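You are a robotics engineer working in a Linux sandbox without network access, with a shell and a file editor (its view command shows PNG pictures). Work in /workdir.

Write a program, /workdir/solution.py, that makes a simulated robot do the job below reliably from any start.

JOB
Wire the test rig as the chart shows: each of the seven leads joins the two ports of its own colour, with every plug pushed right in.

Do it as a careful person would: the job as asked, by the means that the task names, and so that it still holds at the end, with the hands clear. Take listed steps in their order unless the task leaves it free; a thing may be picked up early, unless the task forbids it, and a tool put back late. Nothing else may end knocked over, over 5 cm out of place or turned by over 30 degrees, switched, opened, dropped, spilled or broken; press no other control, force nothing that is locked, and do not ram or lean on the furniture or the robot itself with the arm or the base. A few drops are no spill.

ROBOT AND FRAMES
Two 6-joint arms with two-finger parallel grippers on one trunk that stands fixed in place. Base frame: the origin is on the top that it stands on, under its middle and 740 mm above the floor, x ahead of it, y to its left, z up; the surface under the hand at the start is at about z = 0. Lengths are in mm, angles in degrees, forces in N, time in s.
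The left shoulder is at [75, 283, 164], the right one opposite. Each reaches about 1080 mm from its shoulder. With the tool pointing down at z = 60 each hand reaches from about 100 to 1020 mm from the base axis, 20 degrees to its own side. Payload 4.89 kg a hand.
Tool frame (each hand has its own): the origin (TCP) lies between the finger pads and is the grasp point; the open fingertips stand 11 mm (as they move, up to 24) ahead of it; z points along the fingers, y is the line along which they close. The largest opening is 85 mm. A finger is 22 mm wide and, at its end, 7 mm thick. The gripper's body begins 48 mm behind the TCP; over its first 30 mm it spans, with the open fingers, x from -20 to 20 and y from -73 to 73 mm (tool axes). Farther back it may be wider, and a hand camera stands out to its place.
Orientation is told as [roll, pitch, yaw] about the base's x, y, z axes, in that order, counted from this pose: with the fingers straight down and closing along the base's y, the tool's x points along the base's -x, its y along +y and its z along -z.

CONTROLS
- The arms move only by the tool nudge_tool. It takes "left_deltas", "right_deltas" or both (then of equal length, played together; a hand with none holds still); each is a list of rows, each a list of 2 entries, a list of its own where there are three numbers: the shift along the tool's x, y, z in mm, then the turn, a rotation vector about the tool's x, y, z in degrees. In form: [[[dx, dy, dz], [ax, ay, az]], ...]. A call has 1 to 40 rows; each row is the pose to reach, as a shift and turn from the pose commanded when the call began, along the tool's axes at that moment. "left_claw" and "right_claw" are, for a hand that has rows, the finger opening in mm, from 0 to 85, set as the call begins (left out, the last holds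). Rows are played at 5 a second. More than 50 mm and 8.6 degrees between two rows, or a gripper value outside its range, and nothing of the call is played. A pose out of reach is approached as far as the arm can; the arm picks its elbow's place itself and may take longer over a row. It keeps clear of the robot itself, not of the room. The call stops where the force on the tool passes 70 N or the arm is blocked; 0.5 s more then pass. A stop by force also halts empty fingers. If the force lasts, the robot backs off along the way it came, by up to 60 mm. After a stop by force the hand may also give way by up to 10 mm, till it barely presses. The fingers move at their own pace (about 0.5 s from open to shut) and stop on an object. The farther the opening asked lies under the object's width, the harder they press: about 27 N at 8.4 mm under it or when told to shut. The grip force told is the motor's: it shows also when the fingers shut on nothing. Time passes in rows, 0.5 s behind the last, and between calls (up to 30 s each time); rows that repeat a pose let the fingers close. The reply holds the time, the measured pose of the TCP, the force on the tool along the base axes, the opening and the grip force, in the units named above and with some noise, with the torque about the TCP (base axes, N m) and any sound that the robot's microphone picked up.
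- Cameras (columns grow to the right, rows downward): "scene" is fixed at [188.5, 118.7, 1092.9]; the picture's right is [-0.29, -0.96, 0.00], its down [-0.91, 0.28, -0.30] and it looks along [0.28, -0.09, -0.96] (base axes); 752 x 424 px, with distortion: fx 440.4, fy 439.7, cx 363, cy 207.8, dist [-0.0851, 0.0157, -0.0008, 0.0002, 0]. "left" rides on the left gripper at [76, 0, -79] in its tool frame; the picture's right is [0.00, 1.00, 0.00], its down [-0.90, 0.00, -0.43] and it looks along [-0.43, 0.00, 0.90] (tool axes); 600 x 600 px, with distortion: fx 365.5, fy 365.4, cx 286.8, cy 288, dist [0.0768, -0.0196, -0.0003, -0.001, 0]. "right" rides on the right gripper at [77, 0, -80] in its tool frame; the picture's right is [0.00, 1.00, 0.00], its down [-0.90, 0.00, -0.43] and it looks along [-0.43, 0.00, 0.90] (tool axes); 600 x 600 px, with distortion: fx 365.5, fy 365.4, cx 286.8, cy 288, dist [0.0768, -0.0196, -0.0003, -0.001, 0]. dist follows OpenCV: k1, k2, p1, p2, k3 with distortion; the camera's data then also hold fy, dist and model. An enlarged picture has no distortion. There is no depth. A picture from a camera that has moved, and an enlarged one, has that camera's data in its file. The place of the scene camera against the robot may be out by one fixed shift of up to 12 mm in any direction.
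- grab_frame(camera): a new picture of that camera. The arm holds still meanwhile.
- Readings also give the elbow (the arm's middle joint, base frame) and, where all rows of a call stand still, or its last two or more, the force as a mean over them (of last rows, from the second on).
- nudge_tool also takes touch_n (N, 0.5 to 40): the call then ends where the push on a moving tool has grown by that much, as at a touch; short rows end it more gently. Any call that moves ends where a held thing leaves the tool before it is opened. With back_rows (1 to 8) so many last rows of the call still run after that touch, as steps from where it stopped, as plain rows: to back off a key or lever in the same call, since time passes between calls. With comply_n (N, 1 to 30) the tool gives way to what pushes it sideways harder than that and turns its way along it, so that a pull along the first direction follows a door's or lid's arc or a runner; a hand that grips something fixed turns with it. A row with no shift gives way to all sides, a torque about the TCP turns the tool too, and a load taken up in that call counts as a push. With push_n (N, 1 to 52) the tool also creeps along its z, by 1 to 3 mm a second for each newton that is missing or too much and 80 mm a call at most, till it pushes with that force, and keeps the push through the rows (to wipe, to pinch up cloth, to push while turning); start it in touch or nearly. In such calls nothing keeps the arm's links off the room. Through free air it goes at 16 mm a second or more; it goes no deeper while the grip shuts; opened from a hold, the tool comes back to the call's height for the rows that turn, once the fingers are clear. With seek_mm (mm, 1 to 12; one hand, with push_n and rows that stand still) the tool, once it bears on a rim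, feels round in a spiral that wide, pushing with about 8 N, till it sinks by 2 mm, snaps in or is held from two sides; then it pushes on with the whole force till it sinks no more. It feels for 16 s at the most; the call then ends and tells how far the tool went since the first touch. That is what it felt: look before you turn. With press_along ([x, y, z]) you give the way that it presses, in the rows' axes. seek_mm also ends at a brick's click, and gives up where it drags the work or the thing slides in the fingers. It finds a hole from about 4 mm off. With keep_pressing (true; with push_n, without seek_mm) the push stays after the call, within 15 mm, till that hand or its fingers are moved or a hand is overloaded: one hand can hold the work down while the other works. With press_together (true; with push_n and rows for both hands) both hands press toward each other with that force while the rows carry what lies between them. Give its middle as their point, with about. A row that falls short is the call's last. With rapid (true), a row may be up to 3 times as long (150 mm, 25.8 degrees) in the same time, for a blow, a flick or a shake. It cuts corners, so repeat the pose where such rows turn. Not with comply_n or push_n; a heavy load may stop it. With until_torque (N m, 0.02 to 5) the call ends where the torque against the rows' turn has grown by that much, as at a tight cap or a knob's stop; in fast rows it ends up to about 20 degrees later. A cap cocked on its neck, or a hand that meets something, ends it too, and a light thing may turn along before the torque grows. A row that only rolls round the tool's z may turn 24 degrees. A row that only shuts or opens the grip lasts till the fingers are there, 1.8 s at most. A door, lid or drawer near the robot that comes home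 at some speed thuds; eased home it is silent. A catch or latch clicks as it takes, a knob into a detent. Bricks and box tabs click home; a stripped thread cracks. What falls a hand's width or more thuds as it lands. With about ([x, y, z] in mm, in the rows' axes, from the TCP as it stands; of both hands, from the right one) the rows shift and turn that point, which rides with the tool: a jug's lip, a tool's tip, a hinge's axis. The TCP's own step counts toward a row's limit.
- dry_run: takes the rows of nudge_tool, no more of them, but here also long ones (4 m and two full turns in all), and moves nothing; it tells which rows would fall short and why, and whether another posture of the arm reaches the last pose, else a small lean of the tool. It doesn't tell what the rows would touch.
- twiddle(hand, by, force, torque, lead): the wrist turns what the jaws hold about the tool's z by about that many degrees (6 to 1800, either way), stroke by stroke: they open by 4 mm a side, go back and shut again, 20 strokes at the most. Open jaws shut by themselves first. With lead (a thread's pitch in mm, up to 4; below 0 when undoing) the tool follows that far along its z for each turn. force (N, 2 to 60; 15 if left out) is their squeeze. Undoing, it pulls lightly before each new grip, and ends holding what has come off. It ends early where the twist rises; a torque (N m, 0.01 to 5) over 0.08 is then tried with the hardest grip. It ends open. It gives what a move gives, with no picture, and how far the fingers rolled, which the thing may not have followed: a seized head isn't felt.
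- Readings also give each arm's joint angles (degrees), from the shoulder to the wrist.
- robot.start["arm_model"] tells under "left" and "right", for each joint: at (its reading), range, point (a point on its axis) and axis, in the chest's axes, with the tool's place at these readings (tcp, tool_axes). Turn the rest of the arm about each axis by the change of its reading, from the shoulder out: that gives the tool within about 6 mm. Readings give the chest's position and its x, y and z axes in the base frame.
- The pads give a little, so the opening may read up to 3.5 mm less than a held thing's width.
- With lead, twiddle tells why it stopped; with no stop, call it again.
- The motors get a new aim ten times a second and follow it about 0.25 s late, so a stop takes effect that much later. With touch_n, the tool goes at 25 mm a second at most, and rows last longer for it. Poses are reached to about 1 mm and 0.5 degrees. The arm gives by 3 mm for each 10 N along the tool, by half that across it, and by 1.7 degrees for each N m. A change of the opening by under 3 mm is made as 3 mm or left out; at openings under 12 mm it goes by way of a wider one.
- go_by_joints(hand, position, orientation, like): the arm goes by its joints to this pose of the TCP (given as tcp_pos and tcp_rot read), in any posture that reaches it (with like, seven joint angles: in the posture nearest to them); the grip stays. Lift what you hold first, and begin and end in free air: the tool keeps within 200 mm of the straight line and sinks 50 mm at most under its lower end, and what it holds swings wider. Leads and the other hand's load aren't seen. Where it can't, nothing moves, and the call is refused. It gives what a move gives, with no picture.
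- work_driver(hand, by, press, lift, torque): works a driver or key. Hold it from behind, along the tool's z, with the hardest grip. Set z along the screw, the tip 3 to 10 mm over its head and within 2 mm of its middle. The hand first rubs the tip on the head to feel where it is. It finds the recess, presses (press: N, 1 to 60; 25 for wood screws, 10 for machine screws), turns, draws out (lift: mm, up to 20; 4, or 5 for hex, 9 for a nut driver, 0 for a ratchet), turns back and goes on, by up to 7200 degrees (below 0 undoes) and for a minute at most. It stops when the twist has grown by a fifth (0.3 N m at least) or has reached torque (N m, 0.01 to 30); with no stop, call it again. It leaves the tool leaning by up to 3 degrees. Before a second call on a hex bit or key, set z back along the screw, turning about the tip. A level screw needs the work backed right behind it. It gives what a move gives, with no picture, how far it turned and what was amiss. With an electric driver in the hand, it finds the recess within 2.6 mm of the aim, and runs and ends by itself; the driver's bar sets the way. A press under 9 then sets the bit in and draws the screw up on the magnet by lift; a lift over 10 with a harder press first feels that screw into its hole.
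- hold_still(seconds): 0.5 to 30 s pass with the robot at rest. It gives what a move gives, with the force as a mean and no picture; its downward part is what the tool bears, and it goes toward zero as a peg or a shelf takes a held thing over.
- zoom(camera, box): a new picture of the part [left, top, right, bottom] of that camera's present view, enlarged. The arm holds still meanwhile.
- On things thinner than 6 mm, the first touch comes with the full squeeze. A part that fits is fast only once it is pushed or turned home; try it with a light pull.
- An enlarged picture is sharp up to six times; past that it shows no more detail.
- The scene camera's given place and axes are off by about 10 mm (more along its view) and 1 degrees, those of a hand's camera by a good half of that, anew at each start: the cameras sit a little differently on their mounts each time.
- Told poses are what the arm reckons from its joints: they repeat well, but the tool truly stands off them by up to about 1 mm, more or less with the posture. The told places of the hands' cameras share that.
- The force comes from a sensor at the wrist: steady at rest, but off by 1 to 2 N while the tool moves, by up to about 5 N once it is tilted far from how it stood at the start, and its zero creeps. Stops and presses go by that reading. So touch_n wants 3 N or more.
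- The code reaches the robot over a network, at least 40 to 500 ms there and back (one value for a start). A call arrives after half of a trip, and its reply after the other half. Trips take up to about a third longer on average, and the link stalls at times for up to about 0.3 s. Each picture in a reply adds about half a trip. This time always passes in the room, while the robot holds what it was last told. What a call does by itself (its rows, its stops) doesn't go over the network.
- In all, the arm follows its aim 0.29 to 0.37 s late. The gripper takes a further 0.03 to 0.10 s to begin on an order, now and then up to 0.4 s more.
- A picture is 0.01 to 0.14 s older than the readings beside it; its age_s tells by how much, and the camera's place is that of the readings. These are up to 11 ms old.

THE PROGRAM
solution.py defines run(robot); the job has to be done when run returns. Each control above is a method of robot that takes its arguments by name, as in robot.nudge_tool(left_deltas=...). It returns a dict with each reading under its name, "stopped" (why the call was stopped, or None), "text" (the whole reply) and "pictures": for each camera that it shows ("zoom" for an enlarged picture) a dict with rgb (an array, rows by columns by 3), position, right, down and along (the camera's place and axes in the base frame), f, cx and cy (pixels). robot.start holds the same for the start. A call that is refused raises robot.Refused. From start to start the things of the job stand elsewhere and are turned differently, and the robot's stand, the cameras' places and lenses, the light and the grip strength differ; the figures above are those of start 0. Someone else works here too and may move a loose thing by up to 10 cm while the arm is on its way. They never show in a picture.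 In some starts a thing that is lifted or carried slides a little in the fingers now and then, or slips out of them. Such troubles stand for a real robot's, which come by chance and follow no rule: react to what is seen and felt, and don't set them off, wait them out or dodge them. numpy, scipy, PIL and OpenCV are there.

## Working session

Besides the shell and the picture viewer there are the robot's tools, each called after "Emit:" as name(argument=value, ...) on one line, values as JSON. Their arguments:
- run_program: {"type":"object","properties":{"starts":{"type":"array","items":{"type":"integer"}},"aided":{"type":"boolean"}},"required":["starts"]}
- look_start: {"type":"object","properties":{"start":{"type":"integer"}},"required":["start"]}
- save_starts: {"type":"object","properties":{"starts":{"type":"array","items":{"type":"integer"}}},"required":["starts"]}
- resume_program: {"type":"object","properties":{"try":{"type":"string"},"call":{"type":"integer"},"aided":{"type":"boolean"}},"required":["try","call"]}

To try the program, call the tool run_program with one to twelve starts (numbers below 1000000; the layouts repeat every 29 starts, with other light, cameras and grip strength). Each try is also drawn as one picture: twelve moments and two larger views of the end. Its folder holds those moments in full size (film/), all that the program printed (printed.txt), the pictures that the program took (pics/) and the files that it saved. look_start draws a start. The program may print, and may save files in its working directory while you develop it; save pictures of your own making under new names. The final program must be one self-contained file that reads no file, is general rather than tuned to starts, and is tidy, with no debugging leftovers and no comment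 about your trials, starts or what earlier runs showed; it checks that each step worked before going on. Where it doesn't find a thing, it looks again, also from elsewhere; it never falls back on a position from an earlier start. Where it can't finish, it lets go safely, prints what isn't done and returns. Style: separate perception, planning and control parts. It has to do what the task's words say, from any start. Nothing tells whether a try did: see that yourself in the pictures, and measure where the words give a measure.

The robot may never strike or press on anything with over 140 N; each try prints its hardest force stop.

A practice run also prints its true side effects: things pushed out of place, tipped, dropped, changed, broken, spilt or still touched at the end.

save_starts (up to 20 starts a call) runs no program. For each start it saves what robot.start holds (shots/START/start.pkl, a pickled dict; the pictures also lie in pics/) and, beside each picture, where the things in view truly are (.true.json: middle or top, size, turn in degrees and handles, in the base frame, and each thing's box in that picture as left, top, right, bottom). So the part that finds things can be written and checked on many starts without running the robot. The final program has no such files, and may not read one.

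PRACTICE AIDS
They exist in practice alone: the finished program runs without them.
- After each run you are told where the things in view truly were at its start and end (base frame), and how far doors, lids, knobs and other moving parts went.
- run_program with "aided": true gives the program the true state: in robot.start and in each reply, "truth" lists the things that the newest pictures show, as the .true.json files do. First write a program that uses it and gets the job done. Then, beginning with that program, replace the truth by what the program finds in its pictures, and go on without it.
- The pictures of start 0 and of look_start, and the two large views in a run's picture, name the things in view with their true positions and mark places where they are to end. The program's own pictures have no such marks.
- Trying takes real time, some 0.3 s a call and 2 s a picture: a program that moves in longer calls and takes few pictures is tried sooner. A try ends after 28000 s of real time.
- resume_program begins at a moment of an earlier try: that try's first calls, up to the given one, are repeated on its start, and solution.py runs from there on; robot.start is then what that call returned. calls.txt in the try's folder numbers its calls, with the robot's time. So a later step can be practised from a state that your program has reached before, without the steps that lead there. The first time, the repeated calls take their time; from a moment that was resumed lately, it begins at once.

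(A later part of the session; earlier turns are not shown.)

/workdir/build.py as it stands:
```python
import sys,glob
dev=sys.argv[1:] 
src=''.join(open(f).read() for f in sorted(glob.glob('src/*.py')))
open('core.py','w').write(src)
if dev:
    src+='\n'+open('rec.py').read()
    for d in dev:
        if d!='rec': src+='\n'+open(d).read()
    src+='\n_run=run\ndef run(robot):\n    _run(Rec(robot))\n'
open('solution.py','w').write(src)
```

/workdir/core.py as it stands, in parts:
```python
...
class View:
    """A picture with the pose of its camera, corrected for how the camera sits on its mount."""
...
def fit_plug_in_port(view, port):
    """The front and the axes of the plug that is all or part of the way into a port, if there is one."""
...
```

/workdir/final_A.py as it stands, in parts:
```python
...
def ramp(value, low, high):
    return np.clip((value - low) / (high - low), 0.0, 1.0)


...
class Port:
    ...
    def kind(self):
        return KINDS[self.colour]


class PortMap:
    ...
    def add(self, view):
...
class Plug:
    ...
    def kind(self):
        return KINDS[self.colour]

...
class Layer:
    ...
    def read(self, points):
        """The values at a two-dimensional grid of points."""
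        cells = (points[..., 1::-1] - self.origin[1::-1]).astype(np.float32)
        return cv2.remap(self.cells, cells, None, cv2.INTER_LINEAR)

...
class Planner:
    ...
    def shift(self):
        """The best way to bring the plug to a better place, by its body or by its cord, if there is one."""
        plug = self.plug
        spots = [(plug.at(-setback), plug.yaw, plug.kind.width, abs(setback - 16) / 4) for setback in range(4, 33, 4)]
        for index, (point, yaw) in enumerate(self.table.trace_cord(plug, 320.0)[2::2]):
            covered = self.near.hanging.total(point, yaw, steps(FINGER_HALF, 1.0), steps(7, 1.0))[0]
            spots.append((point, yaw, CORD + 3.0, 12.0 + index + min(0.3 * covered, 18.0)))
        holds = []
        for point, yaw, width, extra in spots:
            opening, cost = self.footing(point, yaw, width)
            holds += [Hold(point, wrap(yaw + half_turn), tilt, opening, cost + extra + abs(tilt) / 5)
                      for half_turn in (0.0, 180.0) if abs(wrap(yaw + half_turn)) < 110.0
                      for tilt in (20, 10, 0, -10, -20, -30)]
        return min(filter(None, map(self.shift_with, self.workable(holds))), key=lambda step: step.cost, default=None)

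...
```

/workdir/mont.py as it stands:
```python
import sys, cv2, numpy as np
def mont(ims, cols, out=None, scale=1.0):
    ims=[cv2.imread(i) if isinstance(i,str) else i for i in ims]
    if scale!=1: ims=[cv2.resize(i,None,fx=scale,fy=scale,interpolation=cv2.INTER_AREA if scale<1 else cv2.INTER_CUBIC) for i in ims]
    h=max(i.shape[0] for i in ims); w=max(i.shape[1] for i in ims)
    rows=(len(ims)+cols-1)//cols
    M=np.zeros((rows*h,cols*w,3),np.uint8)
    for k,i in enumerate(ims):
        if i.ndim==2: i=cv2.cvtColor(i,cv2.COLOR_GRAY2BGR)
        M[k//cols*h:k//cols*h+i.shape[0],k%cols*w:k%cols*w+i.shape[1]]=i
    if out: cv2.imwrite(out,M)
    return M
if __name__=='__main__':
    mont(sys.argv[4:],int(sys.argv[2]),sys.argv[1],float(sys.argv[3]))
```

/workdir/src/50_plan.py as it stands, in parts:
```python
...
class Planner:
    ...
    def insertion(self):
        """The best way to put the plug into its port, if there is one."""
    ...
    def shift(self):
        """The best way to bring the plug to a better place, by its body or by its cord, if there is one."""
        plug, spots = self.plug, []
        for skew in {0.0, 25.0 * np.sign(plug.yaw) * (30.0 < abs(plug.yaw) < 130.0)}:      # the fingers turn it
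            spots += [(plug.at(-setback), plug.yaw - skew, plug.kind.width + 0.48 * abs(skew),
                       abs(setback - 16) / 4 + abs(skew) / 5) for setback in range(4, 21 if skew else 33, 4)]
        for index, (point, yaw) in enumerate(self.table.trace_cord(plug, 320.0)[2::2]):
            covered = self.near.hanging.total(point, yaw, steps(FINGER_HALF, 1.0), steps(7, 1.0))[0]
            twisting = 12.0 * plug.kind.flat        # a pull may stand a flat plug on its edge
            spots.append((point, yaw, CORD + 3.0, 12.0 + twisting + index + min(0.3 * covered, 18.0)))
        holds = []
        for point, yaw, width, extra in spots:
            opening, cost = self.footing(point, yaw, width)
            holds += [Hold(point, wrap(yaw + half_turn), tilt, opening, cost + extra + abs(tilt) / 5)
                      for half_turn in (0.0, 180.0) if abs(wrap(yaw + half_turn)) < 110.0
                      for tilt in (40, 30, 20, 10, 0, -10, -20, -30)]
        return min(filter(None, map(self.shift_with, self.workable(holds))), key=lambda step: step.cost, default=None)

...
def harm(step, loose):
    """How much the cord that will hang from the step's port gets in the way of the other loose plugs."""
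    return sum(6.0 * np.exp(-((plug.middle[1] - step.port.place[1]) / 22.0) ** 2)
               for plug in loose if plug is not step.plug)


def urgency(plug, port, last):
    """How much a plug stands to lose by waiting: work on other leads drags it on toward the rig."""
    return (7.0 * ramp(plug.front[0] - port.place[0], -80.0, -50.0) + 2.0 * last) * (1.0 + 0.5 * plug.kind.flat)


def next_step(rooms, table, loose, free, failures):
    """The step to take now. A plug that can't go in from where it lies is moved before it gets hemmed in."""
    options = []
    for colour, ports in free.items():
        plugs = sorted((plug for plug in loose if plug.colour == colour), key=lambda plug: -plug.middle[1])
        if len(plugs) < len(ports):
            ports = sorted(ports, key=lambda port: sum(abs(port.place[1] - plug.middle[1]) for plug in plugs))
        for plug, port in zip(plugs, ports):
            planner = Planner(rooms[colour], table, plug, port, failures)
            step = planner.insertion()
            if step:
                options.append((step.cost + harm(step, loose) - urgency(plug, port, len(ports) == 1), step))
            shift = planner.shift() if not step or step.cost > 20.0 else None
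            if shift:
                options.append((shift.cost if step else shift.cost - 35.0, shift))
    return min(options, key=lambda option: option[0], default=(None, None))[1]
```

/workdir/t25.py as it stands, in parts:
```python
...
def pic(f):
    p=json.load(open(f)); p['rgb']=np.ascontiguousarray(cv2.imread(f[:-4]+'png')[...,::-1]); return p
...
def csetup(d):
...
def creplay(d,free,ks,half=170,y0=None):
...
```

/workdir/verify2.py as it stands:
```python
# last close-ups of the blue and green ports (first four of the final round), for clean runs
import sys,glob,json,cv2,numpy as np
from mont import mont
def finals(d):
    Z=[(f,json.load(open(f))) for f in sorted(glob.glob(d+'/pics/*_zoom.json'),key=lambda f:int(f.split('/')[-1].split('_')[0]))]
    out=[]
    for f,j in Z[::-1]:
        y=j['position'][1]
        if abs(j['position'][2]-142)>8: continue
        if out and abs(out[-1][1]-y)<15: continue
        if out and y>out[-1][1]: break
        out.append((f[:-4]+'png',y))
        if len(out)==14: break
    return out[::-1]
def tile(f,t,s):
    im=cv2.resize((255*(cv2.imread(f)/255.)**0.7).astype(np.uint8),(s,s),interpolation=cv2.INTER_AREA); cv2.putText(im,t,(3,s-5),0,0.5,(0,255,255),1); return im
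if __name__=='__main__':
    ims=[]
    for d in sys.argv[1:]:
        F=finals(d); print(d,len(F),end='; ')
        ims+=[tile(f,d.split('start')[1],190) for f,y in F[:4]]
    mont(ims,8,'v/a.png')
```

```bash
cd /workdir && python3 - <<'EOF'
p='src/50_plan.py'
s=open(p).read()
s=s.replace("for tilt in (40, 30, 20, 10, 0, -10, -20, -30)]","for tilt in (20, 10, 0, -10, -20, -30)]")
s=s.replace("""            step = planner.insertion()
            if step:
                options.append((step.cost + harm(step, loose) - urgency(plug, port, len(ports) == 1), step))
""","""            step = planner.insertion()
            if step:
                options.append((step.cost + harm(step, loose) - urgency(step, last=len(ports) == 1), step))
""")
s=s.replace('''def urgency(plug, port, last):
    """How much a plug stands to lose by waiting: work on other leads drags it on toward the rig."""
    return (7.0 * ramp(plug.front[0] - port.place[0], -80.0, -50.0) + 2.0 * last) * (1.0 + 0.5 * plug.kind.flat)
''','''def urgency(step, last):
    """How much a plug, the last of its lead or not, loses by waiting: other work drags it on toward the rig."""
    nearness = ramp(step.plug.front[0] - step.port.place[0], -80.0, -50.0)
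    return (7.0 * nearness + 2.0 * last) * (1.5 if step.plug.kind.flat else 1.0)
''')
open(p,'w').write(s)
EOF
cat > lint.py <<'EOF'
import ast,re,collections
s=open('solution.py').read(); t=ast.parse(s)
print('long',[i+1 for i,l in enumerate(s.split('\n')) if len(l)>120], 'lines',s.count('\n'))
words=collections.Counter(re.findall(r'\w+',s))
names=set()
for n in ast.walk(t):
    if isinstance(n,(ast.FunctionDef,ast.ClassDef)): names.add(n.name)
    if isinstance(n,ast.Name) and isinstance(n.ctx,ast.Store): names.add(n.id)
    if isinstance(n,ast.alias): names.add(n.asname or n.name)
print('unused',[n for n in names if words[n]<2])
print([l for l in s.split('\n') if re.search(r'open\(|pickle|truth|debug|start \d',l)])
EOF
python3 build.py && python3 lint.py && diff final_A.py solution.py; python3 - <<'EOF' | grep -v "^[0-9]* {"
from t25 import *
allp=set(range(14))
seq=[4,5,2,3,0,13,11,6,12,9,10,8,7]
creplay('runs/037_start165',[sorted(allp-set(seq[:3]))],[3],half=150,y0=-200)
creplay('runs/037_start162',[[13]],[14],half=150)
EOF
python3 verify2.py runs/037_start15[789] runs/037_start16[0134678]
```

```text
long [] lines 1559
unused []
[]
73a74
> OVER_EDGE = 25.0                    # a lift that clears a flat plug which stands on its edge
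879,880c880,883
<         plug = self.plug
<         spots = [(plug.at(-setback), plug.yaw, plug.kind.width, abs(setback - 16) / 4) for setback in range(4, 33, 4)]
---
>         plug, spots = self.plug, []
>         for skew in {0.0, 25.0 * np.sign(plug.yaw) * (30.0 < abs(plug.yaw) < 130.0)}:      # the fingers turn it
>             spots += [(plug.at(-setback), plug.yaw - skew, plug.kind.width + 0.48 * abs(skew),
>                        abs(setback - 16) / 4 + abs(skew) / 5) for setback in range(4, 21 if skew else 33, 4)]
883c886,887
<             spots.append((point, yaw, CORD + 3.0, 12.0 + index + min(0.3 * covered, 18.0)))
---
>             twisting = 12.0 * plug.kind.flat        # a pull may stand a flat plug on its edge
>             spots.append((point, yaw, CORD + 3.0, 12.0 + twisting + index + min(0.3 * covered, 18.0)))
891a896,901
>     def handy(self, middle, yaw):
>         """Whether a plug that lies like that can be taken for its port with room to spare."""
>         tilt = max(min((tilt for _, setback, tilt in self.stances if setback < 26.0), default=0), 10)
>         hold = Hold(middle - 18.0 * AHEAD, yaw, tilt, self.plug.kind.width + 10.0)
>         return self.room.allows(*hold.pose(), hold.opening)
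> 
898d907
<         useful, swing = lengths > 25.0, float(np.clip(-plug.yaw, -30.0, 30.0))
901c910,914
<             swing = 0.0
---
>             yaw, swing = plug.yaw, 0.0
>         else:
>             useful = lengths > 25.0
>             yaw = plug.yaw + wrap(2.0 * (hold.yaw - plug.yaw)) / 2.0
>             swing = float(np.clip(-yaw, -30.0, 30.0))
905,906c918,919
<         costs = 60.0 * crowding + 0.03 * lengths + abs(plug.yaw + swing) / 30.0
<         tilt = max(min((tilt for _, setback, tilt in self.stances if setback < 26.0), default=0), 10)
---
>         costs = 20.0 + hold.cost + 60.0 * crowding + 0.03 * lengths + abs(yaw + swing) / 30.0
>         options = []
909,913c922,927
<             later = Hold(middles[index] - 18.0 * AHEAD, plug.yaw + swing, tilt, plug.kind.width + 10.0)
<             if (middles[index, 0] < self.room.map.face_x - 60.0 and self.room.allows(*later.pose(), later.opening)
<                     and self.room.allows(*goal.pose(), goal.opening)):
<                 return Step(plug, hold, 20.0 + hold.cost + costs[index], goal=goal)
<         return None
---
>             if middles[index, 0] < self.room.map.face_x - 60.0 and self.room.allows(*goal.pose(), goal.opening):
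>                 handy = self.handy(middles[index], yaw + swing)
>                 options.append(Step(plug, hold, costs[index] + (0.0 if handy else 30.0), goal=goal))
>                 if handy:
>                     break
>         return min(options, key=lambda step: step.cost, default=None)
921a936,941
> def urgency(step, last):
>     """How much a plug, the last of its lead or not, loses by waiting: other work drags it on toward the rig."""
>     nearness = ramp(step.plug.front[0] - step.port.place[0], -80.0, -50.0)
>     return (7.0 * nearness + 2.0 * last) * (1.5 if step.plug.kind.flat else 1.0)
> 
> 
933c953
<                 options.append((step.cost + harm(step, loose), step))
---
>                 options.append((step.cost + harm(step, loose) - urgency(step, last=len(ports) == 1), step))
1132c1152,1155
<     hand.must_move(hold.pose(SLIDE, hold.entry), hold.pose(SLIDE), step=8.0, touch=7.0)
---
>     if not hand.move(hold.pose(SLIDE, hold.entry), hold.pose(SLIDE), step=8.0, touch=7.0):
>         if hand.aim[2] > hold.pose(OVER_EDGE)[0][2]:
>             raise Setback("something is in the hand's way")
>         hand.must_move(hold.pose(OVER_EDGE), step=8.0, touch=7.0)
1449c1472,1473
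<                 plug.score -= 0.12 * sum(np.linalg.norm(plug.middle - other.middle) < 8.0 for other in self.mirages)
---
>                 misses = sum(np.linalg.norm(plug.middle - other.middle) < 8.0 for other in self.mirages)
>                 plug.score -= 0.12 * min(misses, 2)
70 surveys [111, 146, 184, 216, 251, 286, 319, 351, 384, 414, 446, 475, 507, 541, 564, 587, 610, 630, 646, 661, 685, 701, 717, 732, 748, 763, 779, 794, 817, 833, 848, 864, 879, 895, 910, 926, 941, 956, 972, 987]
   -> ('blue', 'port -231', array([ 437.5, -218.5,    5. ]), -1, 21, array([0., 0., 0.]), np.float64(2.8))
27 surveys [137, 170, 205, 236, 269, 302, 333, 366, 395, 426, 456, 491, 515, 546, 576, 586, 597, 607, 616, 626, 637, 647, 656, 666, 677, 686, 696]
   -> ('purple', array([-20., -80.,   0.]), array([328.9, 379.5,   2. ]), 50, 0, array([-9.2,  7.7,  0. ]), np.float64(89.2))
runs/037_start157 14; runs/037_start158 14; runs/037_start159 14; runs/037_start160 14; runs/037_start161 14; runs/037_start163 14; runs/037_start164 14; runs/037_start166 14; runs/037_start167 14; runs/037_start168 14; 
```

View /workdir/v/a.png

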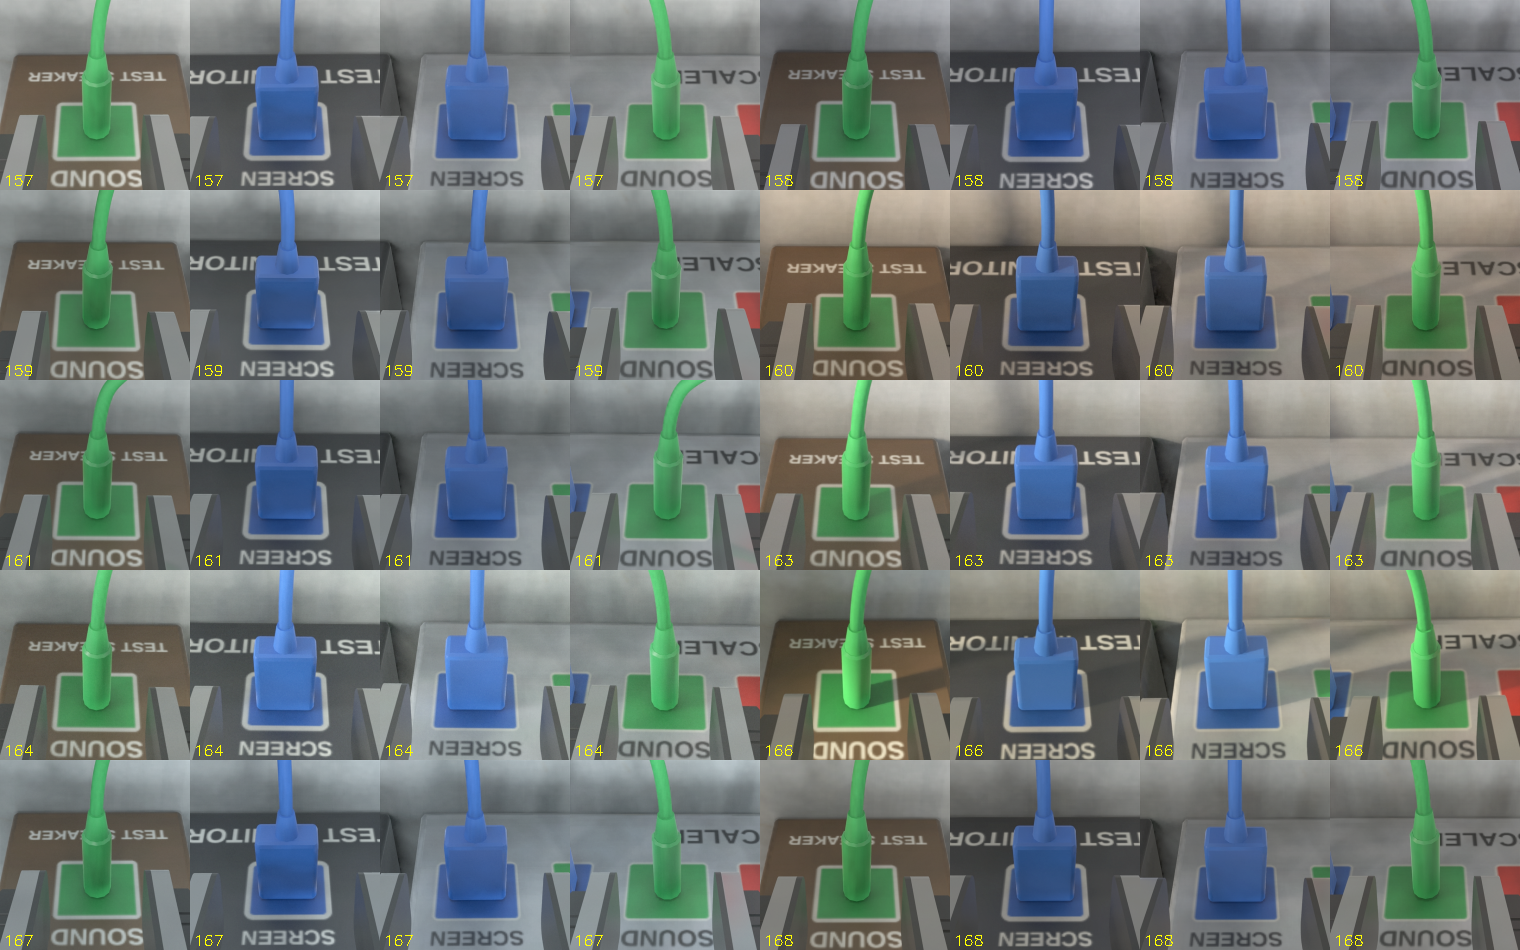

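```bash
cd /workdir && cp solution.py final_B.py && rm -rf old7 && cp -r src old7
```

```text
(no output)
```

Emit:
run_program(starts=[169,170,172,176,179,180,183,188,190,191,194,197])

```text
start 169: the program ran to its end; ended at 1624 s after 599 calls; force stops 0; side effects: none; picture: runs/041_start169/film.png
truly, at the start (base frame, mm): purple rig lead middle [237.0, 237.0, 2.0]; purple rig plug middle [357.0, 255.0, 5.0], turned -97.0 degrees; purple rig plug middle [349.0, 190.0, 5.0], turned -97.0 degrees; black rig lead middle [342.0, 256.0, 3.0]; black rig plug middle [458.0, 293.0, 5.0], turned -89.0 degrees; black rig plug middle [459.0, 227.0, 5.0], turned -89.0 degrees; yellow rig lead middle [333.0, 47.0, 3.0]; yellow rig plug middle [441.0, 104.0, 6.0], turned -80.0 degrees; yellow rig plug middle [455.0, 40.0, 6.0], turned -78.0 degrees; white rig lead middle [248.0, 21.0, 4.0]; white rig plug middle [358.0, 30.0, 6.0], turned -105.0 degrees; white rig plug middle [371.0, 1.0, 6.0], turned -86.0 degrees; red rig lead middle [226.0, -136.0, 3.0]; red rig plug middle [347.0, -120.0, 6.0], turned -98.0 degrees; red rig plug middle [338.0, -185.0, 6.0], turned -98.0 degrees; blue rig lead middle [295.0, -283.0, 4.0]
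truly, at the end (base frame, mm): purple rig lead middle [392.0, 229.0, 24.0]; purple rig plug middle [496.0, 335.0, 42.0], turned -90.0 degrees; purple rig plug middle [496.0, 122.0, 42.0], turned -90.0 degrees; black rig lead middle [390.0, 221.0, 21.0]; black rig plug middle [496.0, 248.0, 42.0], turned -90.0 degrees; black rig plug middle [496.0, 164.0, 42.0], turned -90.0 degrees; yellow rig lead middle [387.0, -10.0, 22.0]; yellow rig plug middle [496.0, 80.0, 42.0], turned -90.0 degrees; yellow rig plug middle [496.0, -72.0, 42.0], turned -90.0 degrees; white rig lead middle [386.0, -26.0, 23.0]; white rig plug middle [496.0, 40.0, 42.0], turned -90.0 degrees; white rig plug middle [496.0, -112.0, 42.0], turned -91.0 degrees; red rig lead middle [385.0, -75.0, 21.0]; red rig plug middle [496.0, 0.0, 42.0], turned -90.0 degrees; red rig plug middle [496.0, -152.0, 42.0], turned -90.0 degrees; blue rig lead middle [382.0, -289.0, 21.0]
All seven leads are plugged in.

start 170: the program ran to its end; ended at 1718 s after 612 calls; force stops 0; side effects: none; picture: runs/041_start170/film.png
truly, at the start (base frame, mm): purple rig lead middle [271.0, 282.0, 2.0]; purple rig plug middle [374.0, 347.0, 5.0], turned -74.0 degrees; purple rig plug middle [392.0, 283.0, 5.0], turned -74.0 degrees; black rig lead middle [375.0, 128.0, 2.0]; black rig plug middle [457.0, 104.0, 5.0], turned -84.0 degrees; black rig plug middle [463.0, 39.0, 5.0], turned -84.0 degrees; yellow rig lead middle [277.0, 35.0, 3.0]; yellow rig plug middle [380.0, 100.0, 6.0], turned -74.0 degrees; yellow rig plug middle [399.0, 37.0, 6.0], turned -74.0 degrees; white rig lead middle [332.0, -43.0, 3.0]; white rig plug middle [452.0, -22.0, 6.0], turned -96.0 degrees;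 white rig plug middle [445.0, -88.0, 6.0], turned -96.0 degrees; red rig lead middle [313.0, -143.0, 3.0]; red rig plug middle [434.0, -129.0, 6.0], turned -99.0 degrees; red rig plug middle [424.0, -194.0, 6.0], turned -99.0 degrees; blue rig lead middle [224.0, -318.0, 3.0]
truly, at the end (base frame, mm): purple rig lead middle [392.0, 230.0, 23.0]; purple rig plug middle [496.0, 335.0, 42.0], turned -90.0 degrees; purple rig plug middle [495.0, 123.0, 43.0], turned -91.0 degrees; black rig lead middle [430.0, 271.0, 25.0]; black rig plug middle [496.0, 248.0, 42.0], turned -90.0 degrees; black rig plug middle [496.0, 164.0, 42.0], turned -91.0 degrees; yellow rig lead middle [385.0, 8.0, 23.0]; yellow rig plug middle [496.0, 80.0, 42.0], turned -90.0 degrees; yellow rig plug middle [496.0, -72.0, 42.0], turned -90.0 degrees; white rig lead middle [385.0, -38.0, 22.0]; white rig plug middle [496.0, 40.0, 42.0], turned -90.0 degrees; white rig plug middle [496.0, -112.0, 42.0], turned -90.0 degrees; red rig lead middle [385.0, -78.0, 22.0]; red rig plug middle [496.0, 0.0, 42.0], turned -89.0 degrees; red rig plug middle [496.0, -152.0, 42.0], turned -90.0 degrees; blue rig lead middle [382.0, -281.0, 21.0]
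setback: stopped in row 7 (right hand): the held thing left the tool; the commanded pose is now the measured one
All seven leads are plugged in.

start 172: the program ran to its end; ended at 1724 s after 602 calls; force stops 0; side effects: none; picture: runs/041_start172/film.png
truly, at the start (base frame, mm): purple rig lead middle [195.0, 292.0, 3.0]; purple rig plug middle [310.0, 334.0, 5.0], turned -87.0 degrees; purple rig plug middle [315.0, 251.0, 5.0], turned -93.0 degrees; black rig lead middle [290.0, 240.0, 3.0]; black rig plug middle [399.0, 288.0, 5.0], turned -89.0 degrees; black rig plug middle [412.0, 223.0, 5.0], turned -80.0 degrees; yellow rig lead middle [267.0, 101.0, 3.0]; yellow rig plug middle [389.0, 108.0, 6.0], turned -102.0 degrees; yellow rig plug middle [375.0, 43.0, 6.0], turned -102.0 degrees; white rig lead middle [291.0, -83.0, 3.0]; white rig plug middle [401.0, -32.0, 6.0], turned -81.0 degrees; white rig plug middle [412.0, -97.0, 6.0], turned -81.0 degrees; red rig lead middle [283.0, -233.0, 5.0]; red rig plug middle [361.0, -146.0, 6.0], turned -62.0 degrees; red rig plug middle [405.0, -200.0, 6.0], turned -62.0 degrees; blue rig lead middle [279.0, -266.0, 3.0]
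truly, at the end (base frame, mm): purple rig lead middle [341.0, 229.0, 25.0]; purple rig plug middle [446.0, 335.0, 42.0], turned -90.0 degrees; purple rig plug middle [446.0, 122.0, 42.0], turned -90.0 degrees; black rig lead middle [332.0, 204.0, 21.0]; black rig plug middle [446.0, 248.0, 42.0], turned -90.0 degrees; black rig plug middle [446.0, 164.0, 42.0], turned -90.0 degrees; yellow rig lead middle [335.0, 12.0, 22.0]; yellow rig plug middle [446.0, 80.0, 42.0], turned -90.0 degrees; yellow rig plug middle [446.0, -72.0, 42.0], turned -90.0 degrees; white rig lead middle [337.0, -49.0, 23.0]; white rig plug middle [446.0, 40.0, 42.0], turned -90.0 degrees; white rig plug middle [446.0, -112.0, 42.0], turned -90.0 degrees; red rig lead middle [336.0, -75.0, 24.0]; red rig plug middle [446.0, 0.0, 42.0], turned -90.0 degrees; red rig plug middle [446.0, -152.0, 42.0], turned -89.0 degrees; blue rig lead middle [343.0, -251.0, 16.0]
setback: stopped in row 8 (left hand): the held thing left the tool; the commanded pose is now the measured one
All seven leads are plugged in.

start 176: the program ran to its end; ended at 1357 s after 547 calls; force stops 0; side effects: none; picture: runs/041_start176/film.png
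truly, at the start (base frame, mm): purple rig lead middle [299.0, 477.0, 2.0]; purple rig plug middle [416.0, 508.0, 5.0], turned -91.0 degrees; purple rig plug middle [415.0, 442.0, 5.0], turned -91.0 degrees; black rig lead middle [277.0, 291.0, 3.0]; black rig plug middle [394.0, 323.0, 5.0], turned -90.0 degrees; black rig plug middle [394.0, 257.0, 5.0], turned -96.0 degrees; yellow rig lead middle [260.0, 131.0, 3.0]; yellow rig plug middle [378.0, 161.0, 6.0], turned -92.0 degrees; yellow rig plug middle [376.0, 95.0, 6.0], turned -92.0 degrees; white rig lead middle [167.0, 212.0, 3.0]; white rig plug middle [279.0, 203.0, 6.0], turned -109.0 degrees; white rig plug middle [280.0, 155.0, 6.0], turned -114.0 degrees; red rig lead middle [171.0, 6.0, 3.0]; red rig plug middle [287.0, 39.0, 6.0], turned -89.0 degrees; red rig plug middle [289.0, -26.0, 6.0], turned -94.0 degrees; blue rig lead middle [249.0, -82.0, 3.0]
truly, at the end (base frame, mm): purple rig lead middle [341.0, 381.0, 24.0]; purple rig plug middle [446.0, 485.0, 42.0], turned -89.0 degrees; purple rig plug middle [446.0, 272.0, 42.0], turned -90.0 degrees; black rig lead middle [332.0, 364.0, 22.0]; black rig plug middle [446.0, 398.0, 42.0], turned -90.0 degrees; black rig plug middle [446.0, 314.0, 42.0], turned -90.0 degrees; yellow rig lead middle [335.0, 154.0, 21.0]; yellow rig plug middle [446.0, 230.0, 42.0], turned -90.0 degrees; yellow rig plug middle [446.0, 78.0, 42.0], turned -90.0 degrees; white rig lead middle [334.0, 115.0, 24.0]; white rig plug middle [446.0, 190.0, 42.0], turned -90.0 degrees; white rig plug middle [446.0, 38.0, 42.0], turned -90.0 degrees; red rig lead middle [335.0, 72.0, 22.0]; red rig plug middle [446.0, 150.0, 42.0], turned -90.0 degrees; red rig plug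 middle [446.0, -2.0, 42.0], turned -90.0 degrees; blue rig lead middle [332.0, -129.0, 21.0]
All seven leads are plugged in.

start 179: the program ran to its end; ended at 1812 s after 658 calls; force stops 0; side effects: none; picture: runs/041_start179/film.png
truly, at the start (base frame, mm): purple rig lead middle [265.0, 398.0, 2.0]; purple rig plug middle [383.0, 370.0, 5.0], turned -119.0 degrees; purple rig plug middle [351.0, 312.0, 5.0], turned -119.0 degrees; black rig lead middle [267.0, 187.0, 3.0]; black rig plug middle [386.0, 211.0, 5.0], turned -94.0 degrees; black rig plug middle [381.0, 145.0, 5.0], turned -94.0 degrees; yellow rig lead middle [274.0, 148.0, 3.0]; yellow rig plug middle [393.0, 176.0, 6.0], turned -92.0 degrees; yellow rig plug middle [390.0, 110.0, 6.0], turned -92.0 degrees; white rig lead middle [250.0, -82.0, 3.0]; white rig plug middle [342.0, -2.0, 6.0], turned -64.0 degrees; white rig plug middle [370.0, -61.0, 6.0], turned -64.0 degrees; red rig lead middle [219.0, -187.0, 3.0]; red rig plug middle [316.0, -114.0, 6.0], turned -69.0 degrees; red rig plug middle [340.0, -175.0, 6.0], turned -69.0 degrees; blue rig lead middle [267.0, -332.0, 3.0]
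truly, at the end (base frame, mm): purple rig lead middle [341.0, 229.0, 23.0]; purple rig plug middle [446.0, 335.0, 42.0], turned -89.0 degrees; purple rig plug middle [446.0, 122.0, 42.0], turned -92.0 degrees; black rig lead middle [337.0, 179.0, 22.0]; black rig plug middle [446.0, 248.0, 42.0], turned -89.0 degrees; black rig plug middle [446.0, 164.0, 42.0], turned -89.0 degrees; yellow rig lead middle [355.0, 47.0, 27.0]; yellow rig plug middle [446.0, 80.0, 42.0], turned -90.0 degrees; yellow rig plug middle [446.0, -72.0, 42.0], turned -90.0 degrees; white rig lead middle [335.0, -37.0, 20.0]; white rig plug middle [446.0, 40.0, 42.0], turned -90.0 degrees; white rig plug middle [446.0, -112.0, 42.0], turned -90.0 degrees; red rig lead middle [335.0, -75.0, 23.0]; red rig plug middle [446.0, 0.0, 42.0], turned -90.0 degrees; red rig plug middle [446.0, -152.0, 42.0], turned -90.0 degrees; blue rig lead middle [331.0, -285.0, 22.0]
setback: no plug lies there
All seven leads are plugged in.

start 180: the program ran to its end; ended at 1492 s after 577 calls; force stops 0; side effects: none; picture: runs/041_start180/film.png
truly, at the start (base frame, mm): purple rig lead middle [287.0, 335.0, 3.0]; purple rig plug middle [399.0, 386.0, 5.0], turned -79.0 degrees; purple rig plug middle [406.0, 323.0, 5.0], turned -82.0 degrees; black rig lead middle [261.0, 264.0, 4.0]; black rig plug middle [376.0, 278.0, 5.0], turned -103.0 degrees; black rig plug middle [378.0, 216.0, 5.0], turned -99.0 degrees; yellow rig lead middle [286.0, 86.0, 5.0]; yellow rig plug middle [396.0, 136.0, 6.0], turned -82.0 degrees; yellow rig plug middle [405.0, 70.0, 6.0], turned -82.0 degrees; white rig lead middle [198.0, 116.0, 3.0]; white rig plug middle [320.0, 120.0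, 6.0], turned -104.0 degrees; white rig plug middle [305.0, 56.0, 6.0], turned -104.0 degrees; red rig lead middle [236.0, -76.0, 3.0]; red rig plug middle [358.0, -78.0, 6.0], turned -107.0 degrees; red rig plug middle [339.0, -141.0, 6.0], turned -107.0 degrees; blue rig lead middle [162.0, -194.0, 3.0]
truly, at the end (base frame, mm): purple rig lead middle [342.0, 279.0, 22.0]; purple rig plug middle [446.0, 385.0, 42.0], turned -90.0 degrees; purple rig plug middle [446.0, 172.0, 42.0], turned -90.0 degrees; black rig lead middle [332.0, 260.0, 22.0]; black rig plug middle [446.0, 298.0, 42.0], turned -90.0 degrees; black rig plug middle [446.0, 214.0, 42.0], turned -90.0 degrees; yellow rig lead middle [337.0, 39.0, 22.0]; yellow rig plug middle [446.0, 130.0, 42.0], turned -89.0 degrees; yellow rig plug middle [446.0, -22.0, 42.0], turned -90.0 degrees; white rig lead middle [335.0, 21.0, 25.0]; white rig plug middle [446.0, 90.0, 42.0], turned -90.0 degrees; white rig plug middle [446.0, -62.0, 42.0], turned -91.0 degrees; red rig lead middle [338.0, -43.0, 23.0]; red rig plug middle [446.0, 50.0, 42.0], turned -90.0 degrees; red rig plug middle [446.0, -102.0, 42.0], turned -90.0 degrees; blue rig lead middle [332.0, -231.0, 21.0]
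All seven leads are plugged in.

start 183: the program ran to its end; ended at 1847 s after 687 calls; force stops 0; side effects: none; picture: runs/041_start183/film.png
truly, at the start (base frame, mm): purple rig lead middle [290.0, 366.0, 2.0]; purple rig plug middle [394.0, 428.0, 5.0], turned -75.0 degrees; purple rig plug middle [411.0, 364.0, 5.0], turned -75.0 degrees; black rig lead middle [258.0, 277.0, 3.0]; black rig plug middle [373.0, 317.0, 5.0], turned -87.0 degrees; black rig plug middle [377.0, 251.0, 5.0], turned -86.0 degrees; yellow rig lead middle [292.0, 246.0, 4.0]; yellow rig plug middle [408.0, 284.0, 6.0], turned -88.0 degrees; yellow rig plug middle [411.0, 218.0, 6.0], turned -87.0 degrees; white rig lead middle [287.0, 132.0, 3.0]; white rig plug middle [409.0, 137.0, 6.0], turned -103.0 degrees; white rig plug middle [394.0, 73.0, 6.0], turned -103.0 degrees; red rig lead middle [282.0, -63.0, 3.0]; red rig plug middle [387.0, -9.0, 6.0], turned -81.0 degrees; red rig plug middle [407.0, -72.0, 6.0], turned -79.0 degrees; blue rig lead middle [216.0, -94.0, 4.0]
truly, at the end (base frame, mm): purple rig lead middle [341.0, 329.0, 26.0]; purple rig plug middle [446.0, 435.0, 42.0], turned -90.0 degrees; purple rig plug middle [446.0, 222.0, 42.0], turned -90.0 degrees; black rig lead middle [332.0, 313.0, 21.0]; black rig plug middle [446.0, 348.0, 42.0], turned -91.0 degrees; black rig plug middle [446.0, 264.0, 42.0], turned -90.0 degrees; yellow rig lead middle [335.0, 103.0, 22.0]; yellow rig plug middle [446.0, 180.0, 42.0], turned -90.0 degrees; yellow rig plug middle [446.0, 28.0, 42.0], turned -90.0 degrees; white rig lead middle [336.0, 48.0, 22.0]; white rig plug middle [446.0, 139.0, 42.0], turned -88.0 degrees; white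 rig plug middle [446.0, -12.0, 42.0], turned -89.0 degrees; red rig lead middle [335.0, 15.0, 22.0]; red rig plug middle [446.0, 99.0, 42.0], turned -88.0 degrees; red rig plug middle [446.0, -52.0, 42.0], turned -90.0 degrees; blue rig lead middle [335.0, -163.0, 22.0]
setback: a finger landed on something
setback: a finger landed on something
All seven leads are plugged in.

start 188: the program ran to its end; ended at 1808 s after 697 calls; force stops 0; side effects: none; picture: runs/041_start188/film.png
truly, at the start (base frame, mm): purple rig lead middle [238.0, 289.0, 3.0]; purple rig plug middle [328.0, 375.0, 5.0], turned -58.0 degrees; purple rig plug middle [353.0, 313.0, 5.0], turned -58.0 degrees; black rig lead middle [243.0, 228.0, 5.0]; black rig plug middle [361.0, 235.0, 5.0], turned -98.0 degrees; black rig plug middle [357.0, 220.0, 5.0], turned -82.0 degrees; yellow rig lead middle [246.0, 161.0, 3.0]; yellow rig plug middle [362.0, 156.0, 6.0], turned -108.0 degrees; yellow rig plug middle [354.0, 97.0, 6.0], turned -108.0 degrees; white rig lead middle [300.0, 49.0, 3.0]; white rig plug middle [419.0, 91.0, 6.0], turned -97.0 degrees; white rig plug middle [411.0, 26.0, 6.0], turned -97.0 degrees; red rig lead middle [271.0, -60.0, 3.0]; red rig plug middle [393.0, -52.0, 6.0], turned -102.0 degrees; red rig plug middle [379.0, -116.0, 6.0], turned -102.0 degrees; blue rig lead middle [256.0, -288.0, 6.0]
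truly, at the end (base frame, mm): purple rig lead middle [356.0, 302.0, 38.0]; purple rig plug middle [446.0, 385.0, 42.0], turned -91.0 degrees; purple rig plug middle [446.0, 172.0, 42.0], turned -91.0 degrees; black rig lead middle [336.0, 267.0, 27.0]; black rig plug middle [446.0, 298.0, 42.0], turned -88.0 degrees; black rig plug middle [446.0, 214.0, 42.0], turned -90.0 degrees; yellow rig lead middle [335.0, 55.0, 22.0]; yellow rig plug middle [446.0, 130.0, 42.0], turned -90.0 degrees; yellow rig plug middle [446.0, -22.0, 42.0], turned -90.0 degrees; white rig lead middle [339.0, -6.0, 22.0]; white rig plug middle [446.0, 90.0, 42.0], turned -90.0 degrees; white rig plug middle [446.0, -62.0, 42.0], turned -90.0 degrees; red rig lead middle [335.0, -22.0, 21.0]; red rig plug middle [446.0, 50.0, 42.0], turned -90.0 degrees; red rig plug middle [446.0, -102.0, 42.0], turned -90.0 degrees; blue rig lead middle [334.0, -241.0, 22.0]
setback: a finger landed on something
setback: the fingers hold something else than the plug's body
setback: the fingers hold something else than the plug's body
setback: the fingers shut on nothing
All seven leads are plugged in.

start 190: the program ran to its end; ended at 1294 s after 533 calls; force stops 0; side effects: none; picture: runs/041_start190/film.png
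truly, at the start (base frame, mm): purple rig lead middle [303.0, 472.0, 3.0]; purple rig plug middle [418.0, 431.0, 5.0], turned -126.0 degrees; purple rig plug middle [378.0, 377.0, 5.0], turned -126.0 degrees; black rig lead middle [325.0, 374.0, 3.0]; black rig plug middle [446.0, 378.0, 5.0], turned -104.0 degrees; black rig plug middle [430.0, 314.0, 5.0], turned -104.0 degrees; yellow rig lead middle [338.0, 171.0, 3.0]; yellow rig plug middle [456.0, 194.0, 6.0], turned -93.0 degrees; yellow rig plug middle [453.0, 130.0, 6.0], turned -96.0 degrees; white rig lead middle [324.0, 54.0, 3.0]; white rig plug middle [445.0, 81.0, 6.0], turned -91.0 degrees; white rig plug middle [438.0, 16.0, 6.0], turned -97.0 degrees; red rig lead middle [303.0, -75.0, 3.0]; red rig plug middle [428.0, -49.0, 6.0], turned -94.0 degrees; red rig plug middle [412.0, -114.0, 6.0], turned -89.0 degrees; blue rig lead middle [219.0, -127.0, 4.0]
truly, at the end (base frame, mm): purple rig lead middle [391.0, 329.0, 26.0]; purple rig plug middle [496.0, 435.0, 42.0], turned -90.0 degrees; purple rig plug middle [496.0, 222.0, 42.0], turned -90.0 degrees; black rig lead middle [382.0, 307.0, 21.0]; black rig plug middle [496.0, 348.0, 42.0], turned -90.0 degrees; black rig plug middle [496.0, 264.0, 42.0], turned -90.0 degrees; yellow rig lead middle [385.0, 105.0, 23.0]; yellow rig plug middle [496.0, 180.0, 42.0], turned -90.0 degrees; yellow rig plug middle [496.0, 28.0, 42.0], turned -90.0 degrees; white rig lead middle [385.0, 67.0, 22.0]; white rig plug middle [496.0, 140.0, 42.0], turned -90.0 degrees; white rig plug middle [496.0, -12.0, 42.0], turned -90.0 degrees; red rig lead middle [385.0, 18.0, 22.0]; red rig plug middle [496.0, 100.0, 42.0], turned -89.0 degrees; red rig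 plug middle [496.0, -52.0, 42.0], turned -90.0 degrees; blue rig lead middle [381.0, -186.0, 22.0]
All seven leads are plugged in.

start 191: the program ran to its end; ended at 1732 s after 641 calls; force stops 0; side effects: none; picture: runs/041_start191/film.png
truly, at the start (base frame, mm): purple rig lead middle [255.0, 425.0, 2.0]; purple rig plug middle [373.0, 454.0, 5.0], turned -92.0 degrees; purple rig plug middle [371.0, 388.0, 5.0], turned -92.0 degrees; black rig lead middle [162.0, 169.0, 3.0]; black rig plug middle [279.0, 203.0, 5.0], turned -90.0 degrees; black rig plug middle [279.0, 137.0, 5.0], turned -90.0 degrees; yellow rig lead middle [245.0, 82.0, 5.0]; yellow rig plug middle [344.0, 149.0, 6.0], turned -77.0 degrees; yellow rig plug middle [358.0, 85.0, 6.0], turned -77.0 degrees; white rig lead middle [198.0, -32.0, 3.0]; white rig plug middle [285.0, 52.0, 6.0], turned -62.0 degrees; white rig plug middle [317.0, -5.0, 6.0], turned -62.0 degrees; red rig lead middle [230.0, -59.0, 4.0]; red rig plug middle [364.0, -51.0, 6.0], turned -96.0 degrees; red rig plug middle [323.0, -118.0, 6.0], turned -101.0 degrees; blue rig lead middle [113.0, -192.0, 3.0]
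truly, at the end (base frame, mm): purple rig lead middle [291.0, 278.0, 25.0]; purple rig plug middle [396.0, 385.0, 42.0], turned -90.0 degrees; purple rig plug middle [396.0, 172.0, 42.0], turned -90.0 degrees; black rig lead middle [281.0, 257.0, 22.0]; black rig plug middle [396.0, 298.0, 42.0], turned -90.0 degrees; black rig plug middle [396.0, 214.0, 42.0], turned -90.0 degrees; yellow rig lead middle [303.0, 31.0, 31.0]; yellow rig plug middle [396.0, 130.0, 42.0], turned -89.0 degrees; yellow rig plug middle [396.0, -22.0, 42.0], turned -90.0 degrees; white rig lead middle [287.0, 12.0, 21.0]; white rig plug middle [396.0, 90.0, 42.0], turned -90.0 degrees; white rig plug middle [396.0, -62.0, 42.0], turned -91.0 degrees; red rig lead middle [300.0, -46.0, 27.0]; red rig plug middle [396.0, 49.0, 42.0], turned -88.0 degrees; red rig plug middle [396.0, -102.0, 42.0], turned -90.0 degrees; blue rig lead middle [291.0, -236.0, 23.0]
All seven leads are plugged in.

start 194: the program ran to its end; ended at 1563 s after 584 calls; force stops 0; side effects: none; picture: runs/041_start194/film.png
truly, at the start (base frame, mm): purple rig lead middle [311.0, 466.0, 2.0]; purple rig plug middle [429.0, 436.0, 5.0], turned -120.0 degrees; purple rig plug middle [396.0, 379.0, 5.0], turned -120.0 degrees; black rig lead middle [336.0, 227.0, 4.0]; black rig plug middle [437.0, 303.0, 5.0], turned -65.0 degrees; black rig plug middle [451.0, 241.0, 5.0], turned -66.0 degrees; yellow rig lead middle [345.0, 163.0, 3.0]; yellow rig plug middle [460.0, 195.0, 6.0], turned -90.0 degrees; yellow rig plug middle [465.0, 132.0, 6.0], turned -90.0 degrees; white rig lead middle [232.0, 165.0, 4.0]; white rig plug middle [348.0, 148.0, 6.0], turned -109.0 degrees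; white rig plug middle [335.0, 97.0, 6.0], turned -114.0 degrees; red rig lead middle [304.0, -12.0, 3.0]; red rig plug middle [405.0, 55.0, 6.0], turned -72.0 degrees; red rig plug middle [426.0, -7.0, 6.0], turned -72.0 degrees; blue rig lead middle [282.0, -204.0, 3.0]
truly, at the end (base frame, mm): purple rig lead middle [391.0, 329.0, 26.0]; purple rig plug middle [496.0, 435.0, 42.0], turned -90.0 degrees; purple rig plug middle [496.0, 222.0, 42.0], turned -90.0 degrees; black rig lead middle [382.0, 303.0, 21.0]; black rig plug middle [496.0, 348.0, 42.0], turned -90.0 degrees; black rig plug middle [496.0, 264.0, 42.0], turned -90.0 degrees; yellow rig lead middle [385.0, 106.0, 22.0]; yellow rig plug middle [496.0, 180.0, 42.0], turned -90.0 degrees; yellow rig plug middle [496.0, 28.0, 42.0], turned -91.0 degrees; white rig lead middle [385.0, 68.0, 22.0]; white rig plug middle [496.0, 140.0, 42.0], turned -90.0 degrees; white rig plug middle [496.0, -12.0, 42.0], turned -90.0 degrees; red rig lead middle [385.0, 21.0, 22.0]; red rig plug middle [496.0, 100.0, 42.0], turned -90.0 degrees; red rig plug middle [496.0, -52.0, 42.0], turned -90.0 degrees; blue rig lead middle [388.0, -184.0, 24.0]
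All seven leads are plugged in.

start 197: the program ran to its end; ended at 1578 s after 577 calls; force stops 0; side effects: none; picture: runs/041_start197/film.png
truly, at the start (base frame, mm): purple rig lead middle [282.0, 357.0, 2.0]; purple rig plug middle [402.0, 380.0, 5.0], turned -95.0 degrees; purple rig plug middle [396.0, 314.0, 5.0], turned -95.0 degrees; black rig lead middle [324.0, 137.0, 3.0]; black rig plug middle [447.0, 170.0, 5.0], turned -89.0 degrees; black rig plug middle [434.0, 103.0, 5.0], turned -87.0 degrees; yellow rig lead middle [278.0, 82.0, 4.0]; yellow rig plug middle [387.0, 137.0, 6.0], turned -78.0 degrees; yellow rig plug middle [400.0, 73.0, 6.0], turned -80.0 degrees; white rig lead middle [311.0, -60.0, 3.0]; white rig plug middle [399.0, 25.0, 6.0], turned -62.0 degrees; white rig plug middle [430.0, -33.0, 6.0], turned -62.0 degrees; red rig lead middle [341.0, -153.0, 3.0]; red rig plug middle [442.0, -85.0, 6.0], turned -72.0 degrees; red rig plug middle [463.0, -147.0, 6.0], turned -72.0 degrees; blue rig lead middle [344.0, -218.0, 6.0]
truly, at the end (base frame, mm): purple rig lead middle [392.0, 278.0, 23.0]; purple rig plug middle [496.0, 385.0, 42.0], turned -90.0 degrees; purple rig plug middle [496.0, 172.0, 42.0], turned -90.0 degrees; black rig lead middle [383.0, 250.0, 22.0]; black rig plug middle [496.0, 298.0, 42.0], turned -90.0 degrees; black rig plug middle [496.0, 214.0, 42.0], turned -90.0 degrees; yellow rig lead middle [417.0, 109.0, 38.0]; yellow rig plug middle [496.0, 130.0, 42.0], turned -91.0 degrees; yellow rig plug middle [496.0, -22.0, 42.0], turned -91.0 degrees; white rig lead middle [387.0, 16.0, 25.0]; white rig plug middle [496.0, 90.0, 42.0], turned -91.0 degrees; white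 rig plug middle [496.0, -62.0, 42.0], turned -90.0 degrees; red rig lead middle [385.0, -26.0, 21.0]; red rig plug middle [496.0, 50.0, 42.0], turned -90.0 degrees; red rig plug middle [496.0, -102.0, 42.0], turned -90.0 degrees; blue rig lead middle [383.0, -236.0, 22.0]
setback: stopped in row 8 (left hand): the held thing left the tool; the commanded pose is now the measured one
setback: stopped in row 9 (left hand): the held thing left the tool; the commanded pose is now the measured one
All seven leads are plugged in.
```

```bash
cd /workdir && cat verify2.py && ls runs/041_start170 && python3 verify2.py runs/041_start* && cp v/a.png v/b.png && cat > t29.py <<'EOF'
# measured gap of every plug in the last close-up of each port
from t25 import *
def gaps(d,show=None):
    P,hands,job=csetup(d); out={}
    for n,c,f in P[::-1][:40]:
        if c!='zoom': continue
        p=pic(f); pos=np.array(p['position'])
        port=min(job.ports,key=lambda q:abs(q.place[1]-pos[1]))
        if port in out or pos[2]<135 or abs(port.place[1]-pos[1])>6: continue
        h=job.hand_for[port.colour]; v=View(p,h.map.mount); r=fit_plug_in_port(v,port)
        out[port]=(n,f,r)
    order=sorted(out,key=lambda q:q.place[1])
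    print(d[5:],len(out),' '.join('%s%.1f'%(q.colour[:2],q.place[0]-out[q][2][0][0]) if out[q][2] else q.colour+' NONE' for q in order))
    return order,out
if __name__=='__main__':
    for d in sys.argv[1:]: gaps(d)
EOF
python3 t29.py runs/041_start*
```

```text
# last close-ups of the blue and green ports (first four of the final round), for clean runs
import sys,glob,json,cv2,numpy as np
from mont import mont
def finals(d):
    Z=[(f,json.load(open(f))) for f in sorted(glob.glob(d+'/pics/*_zoom.json'),key=lambda f:int(f.split('/')[-1].split('_')[0]))]
    out=[]
    for f,j in Z[::-1]:
        y=j['position'][1]
        if abs(j['position'][2]-142)>8: continue
        if out and abs(out[-1][1]-y)<15: continue
        if out and y>out[-1][1]: break
        out.append((f[:-4]+'png',y))
        if len(out)==14: break
    return out[::-1]
def tile(f,t,s):
    im=cv2.resize((255*(cv2.imread(f)/255.)**0.7).astype(np.uint8),(s,s),interpolation=cv2.INTER_AREA); cv2.putText(im,t,(3,s-5),0,0.5,(0,255,255),1); return im
if __name__=='__main__':
    ims=[]
    for d in sys.argv[1:]:
        F=finals(d); print(d,len(F),end='; ')
        ims+=[tile(f,d.split('start')[1],190) for f,y in F[:4]]
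    mont(ims,8,'v/a.png')
calls.txt
film
film.png
pics
printed.txt
solution.py
runs/041_start169 14; runs/041_start170 14; runs/041_start172 14; runs/041_start176 14; runs/041_start179 14; runs/041_start180 14; runs/041_start183 14; runs/041_start188 14; runs/041_start190 14; runs/041_start191 14; runs/041_start194 14; runs/041_start197 14; 041_start169 14 gr-0.4 bl-0.2 bl-0.7 gr-0.4 re-0.4 wh-0.1 ye-0.2 re-0.0 wh-0.2 ye0.0 pu-0.3 bl-0.2 bl-0.4 pu-0.3
041_start170 14 gr-0.1 bl0.3 bl-0.3 gr-0.5 re-0.5 wh-0.2 ye-0.6 re-0.3 wh0.1 ye-0.3 pu-0.9 bl-0.0 bl-0.2 pu-0.1
041_start172 14 gr0.1 bl-1.2 bl0.6 gr-0.5 re-0.8 wh-0.5 ye-0.9 re-0.3 wh-0.5 ye-0.4 pu-0.1 bl-0.2 bl-0.4 pu-0.4
041_start176 14 gr0.1 bl-1.1 bl-0.5 gr-0.3 re-0.2 wh-0.8 ye-0.3 re-0.6 wh-0.2 ye-0.3 pu-0.3 bl0.1 bl-0.4 pu-0.1
041_start179 14 gr-0.4 bl-0.4 bl-0.3 gr-0.2 re-0.8 wh-0.2 ye-0.9 re-0.4 wh-0.1 ye0.1 pu-0.1 bl0.4 bl-1.6 pu-0.1
041_start180 14 gr-0.0 bl-1.3 bl-0.1 gr0.3 re-0.4 wh-0.8 ye-1.5 re-0.5 wh-0.4 ye-0.2 pu-0.2 bl0.8 bl-0.4 pu-0.0
041_start183 14 gr-0.1 bl0.6 bl-0.4 gr-0.6 re-0.0 wh0.6 ye-0.6 re-0.1 wh-0.3 ye-0.4 pu-0.2 bl-0.0 bl-0.6 pu-0.4
041_start188 14 gr-0.1 bl-1.3 bl-0.4 gr-0.2 re-0.4 wh-0.2 ye-0.4 re0.1 wh-0.8 ye-0.5 pu0.0 bl-1.2 bl-1.9 pu-0.4
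041_start190 14 gr-1.0 bl-0.2 bl-1.1 gr-0.4 re-1.1 wh-0.7 ye-0.6 re-0.5 wh-0.4 ye-0.5 pu-0.5 bl-0.1 bl-1.0 pu-0.9
041_start191 14 gr-0.4 bl-1.4 bl-1.1 gr1.0 re-0.6 wh-0.7 ye-0.1 re-0.5 wh-0.8 ye-0.3 pu-1.3 bl0.3 bl0.2 pu-0.1
041_start194 14 gr-0.1 bl-0.2 bl-0.0 gr-0.1 re-0.5 wh-1.1 ye-0.6 re-0.4 wh-0.1 ye0.1 pu-0.3 bl0.1 bl-0.5 pu-0.3
041_start197 14 gr-0.5 bl-0.2 bl0.0 gr-0.4 re-0.6 wh-0.5 ye-0.7 re0.0 wh-0.0 ye-0.3 pu-0.2 bl0.1 bl-0.5 pu-0.5
```

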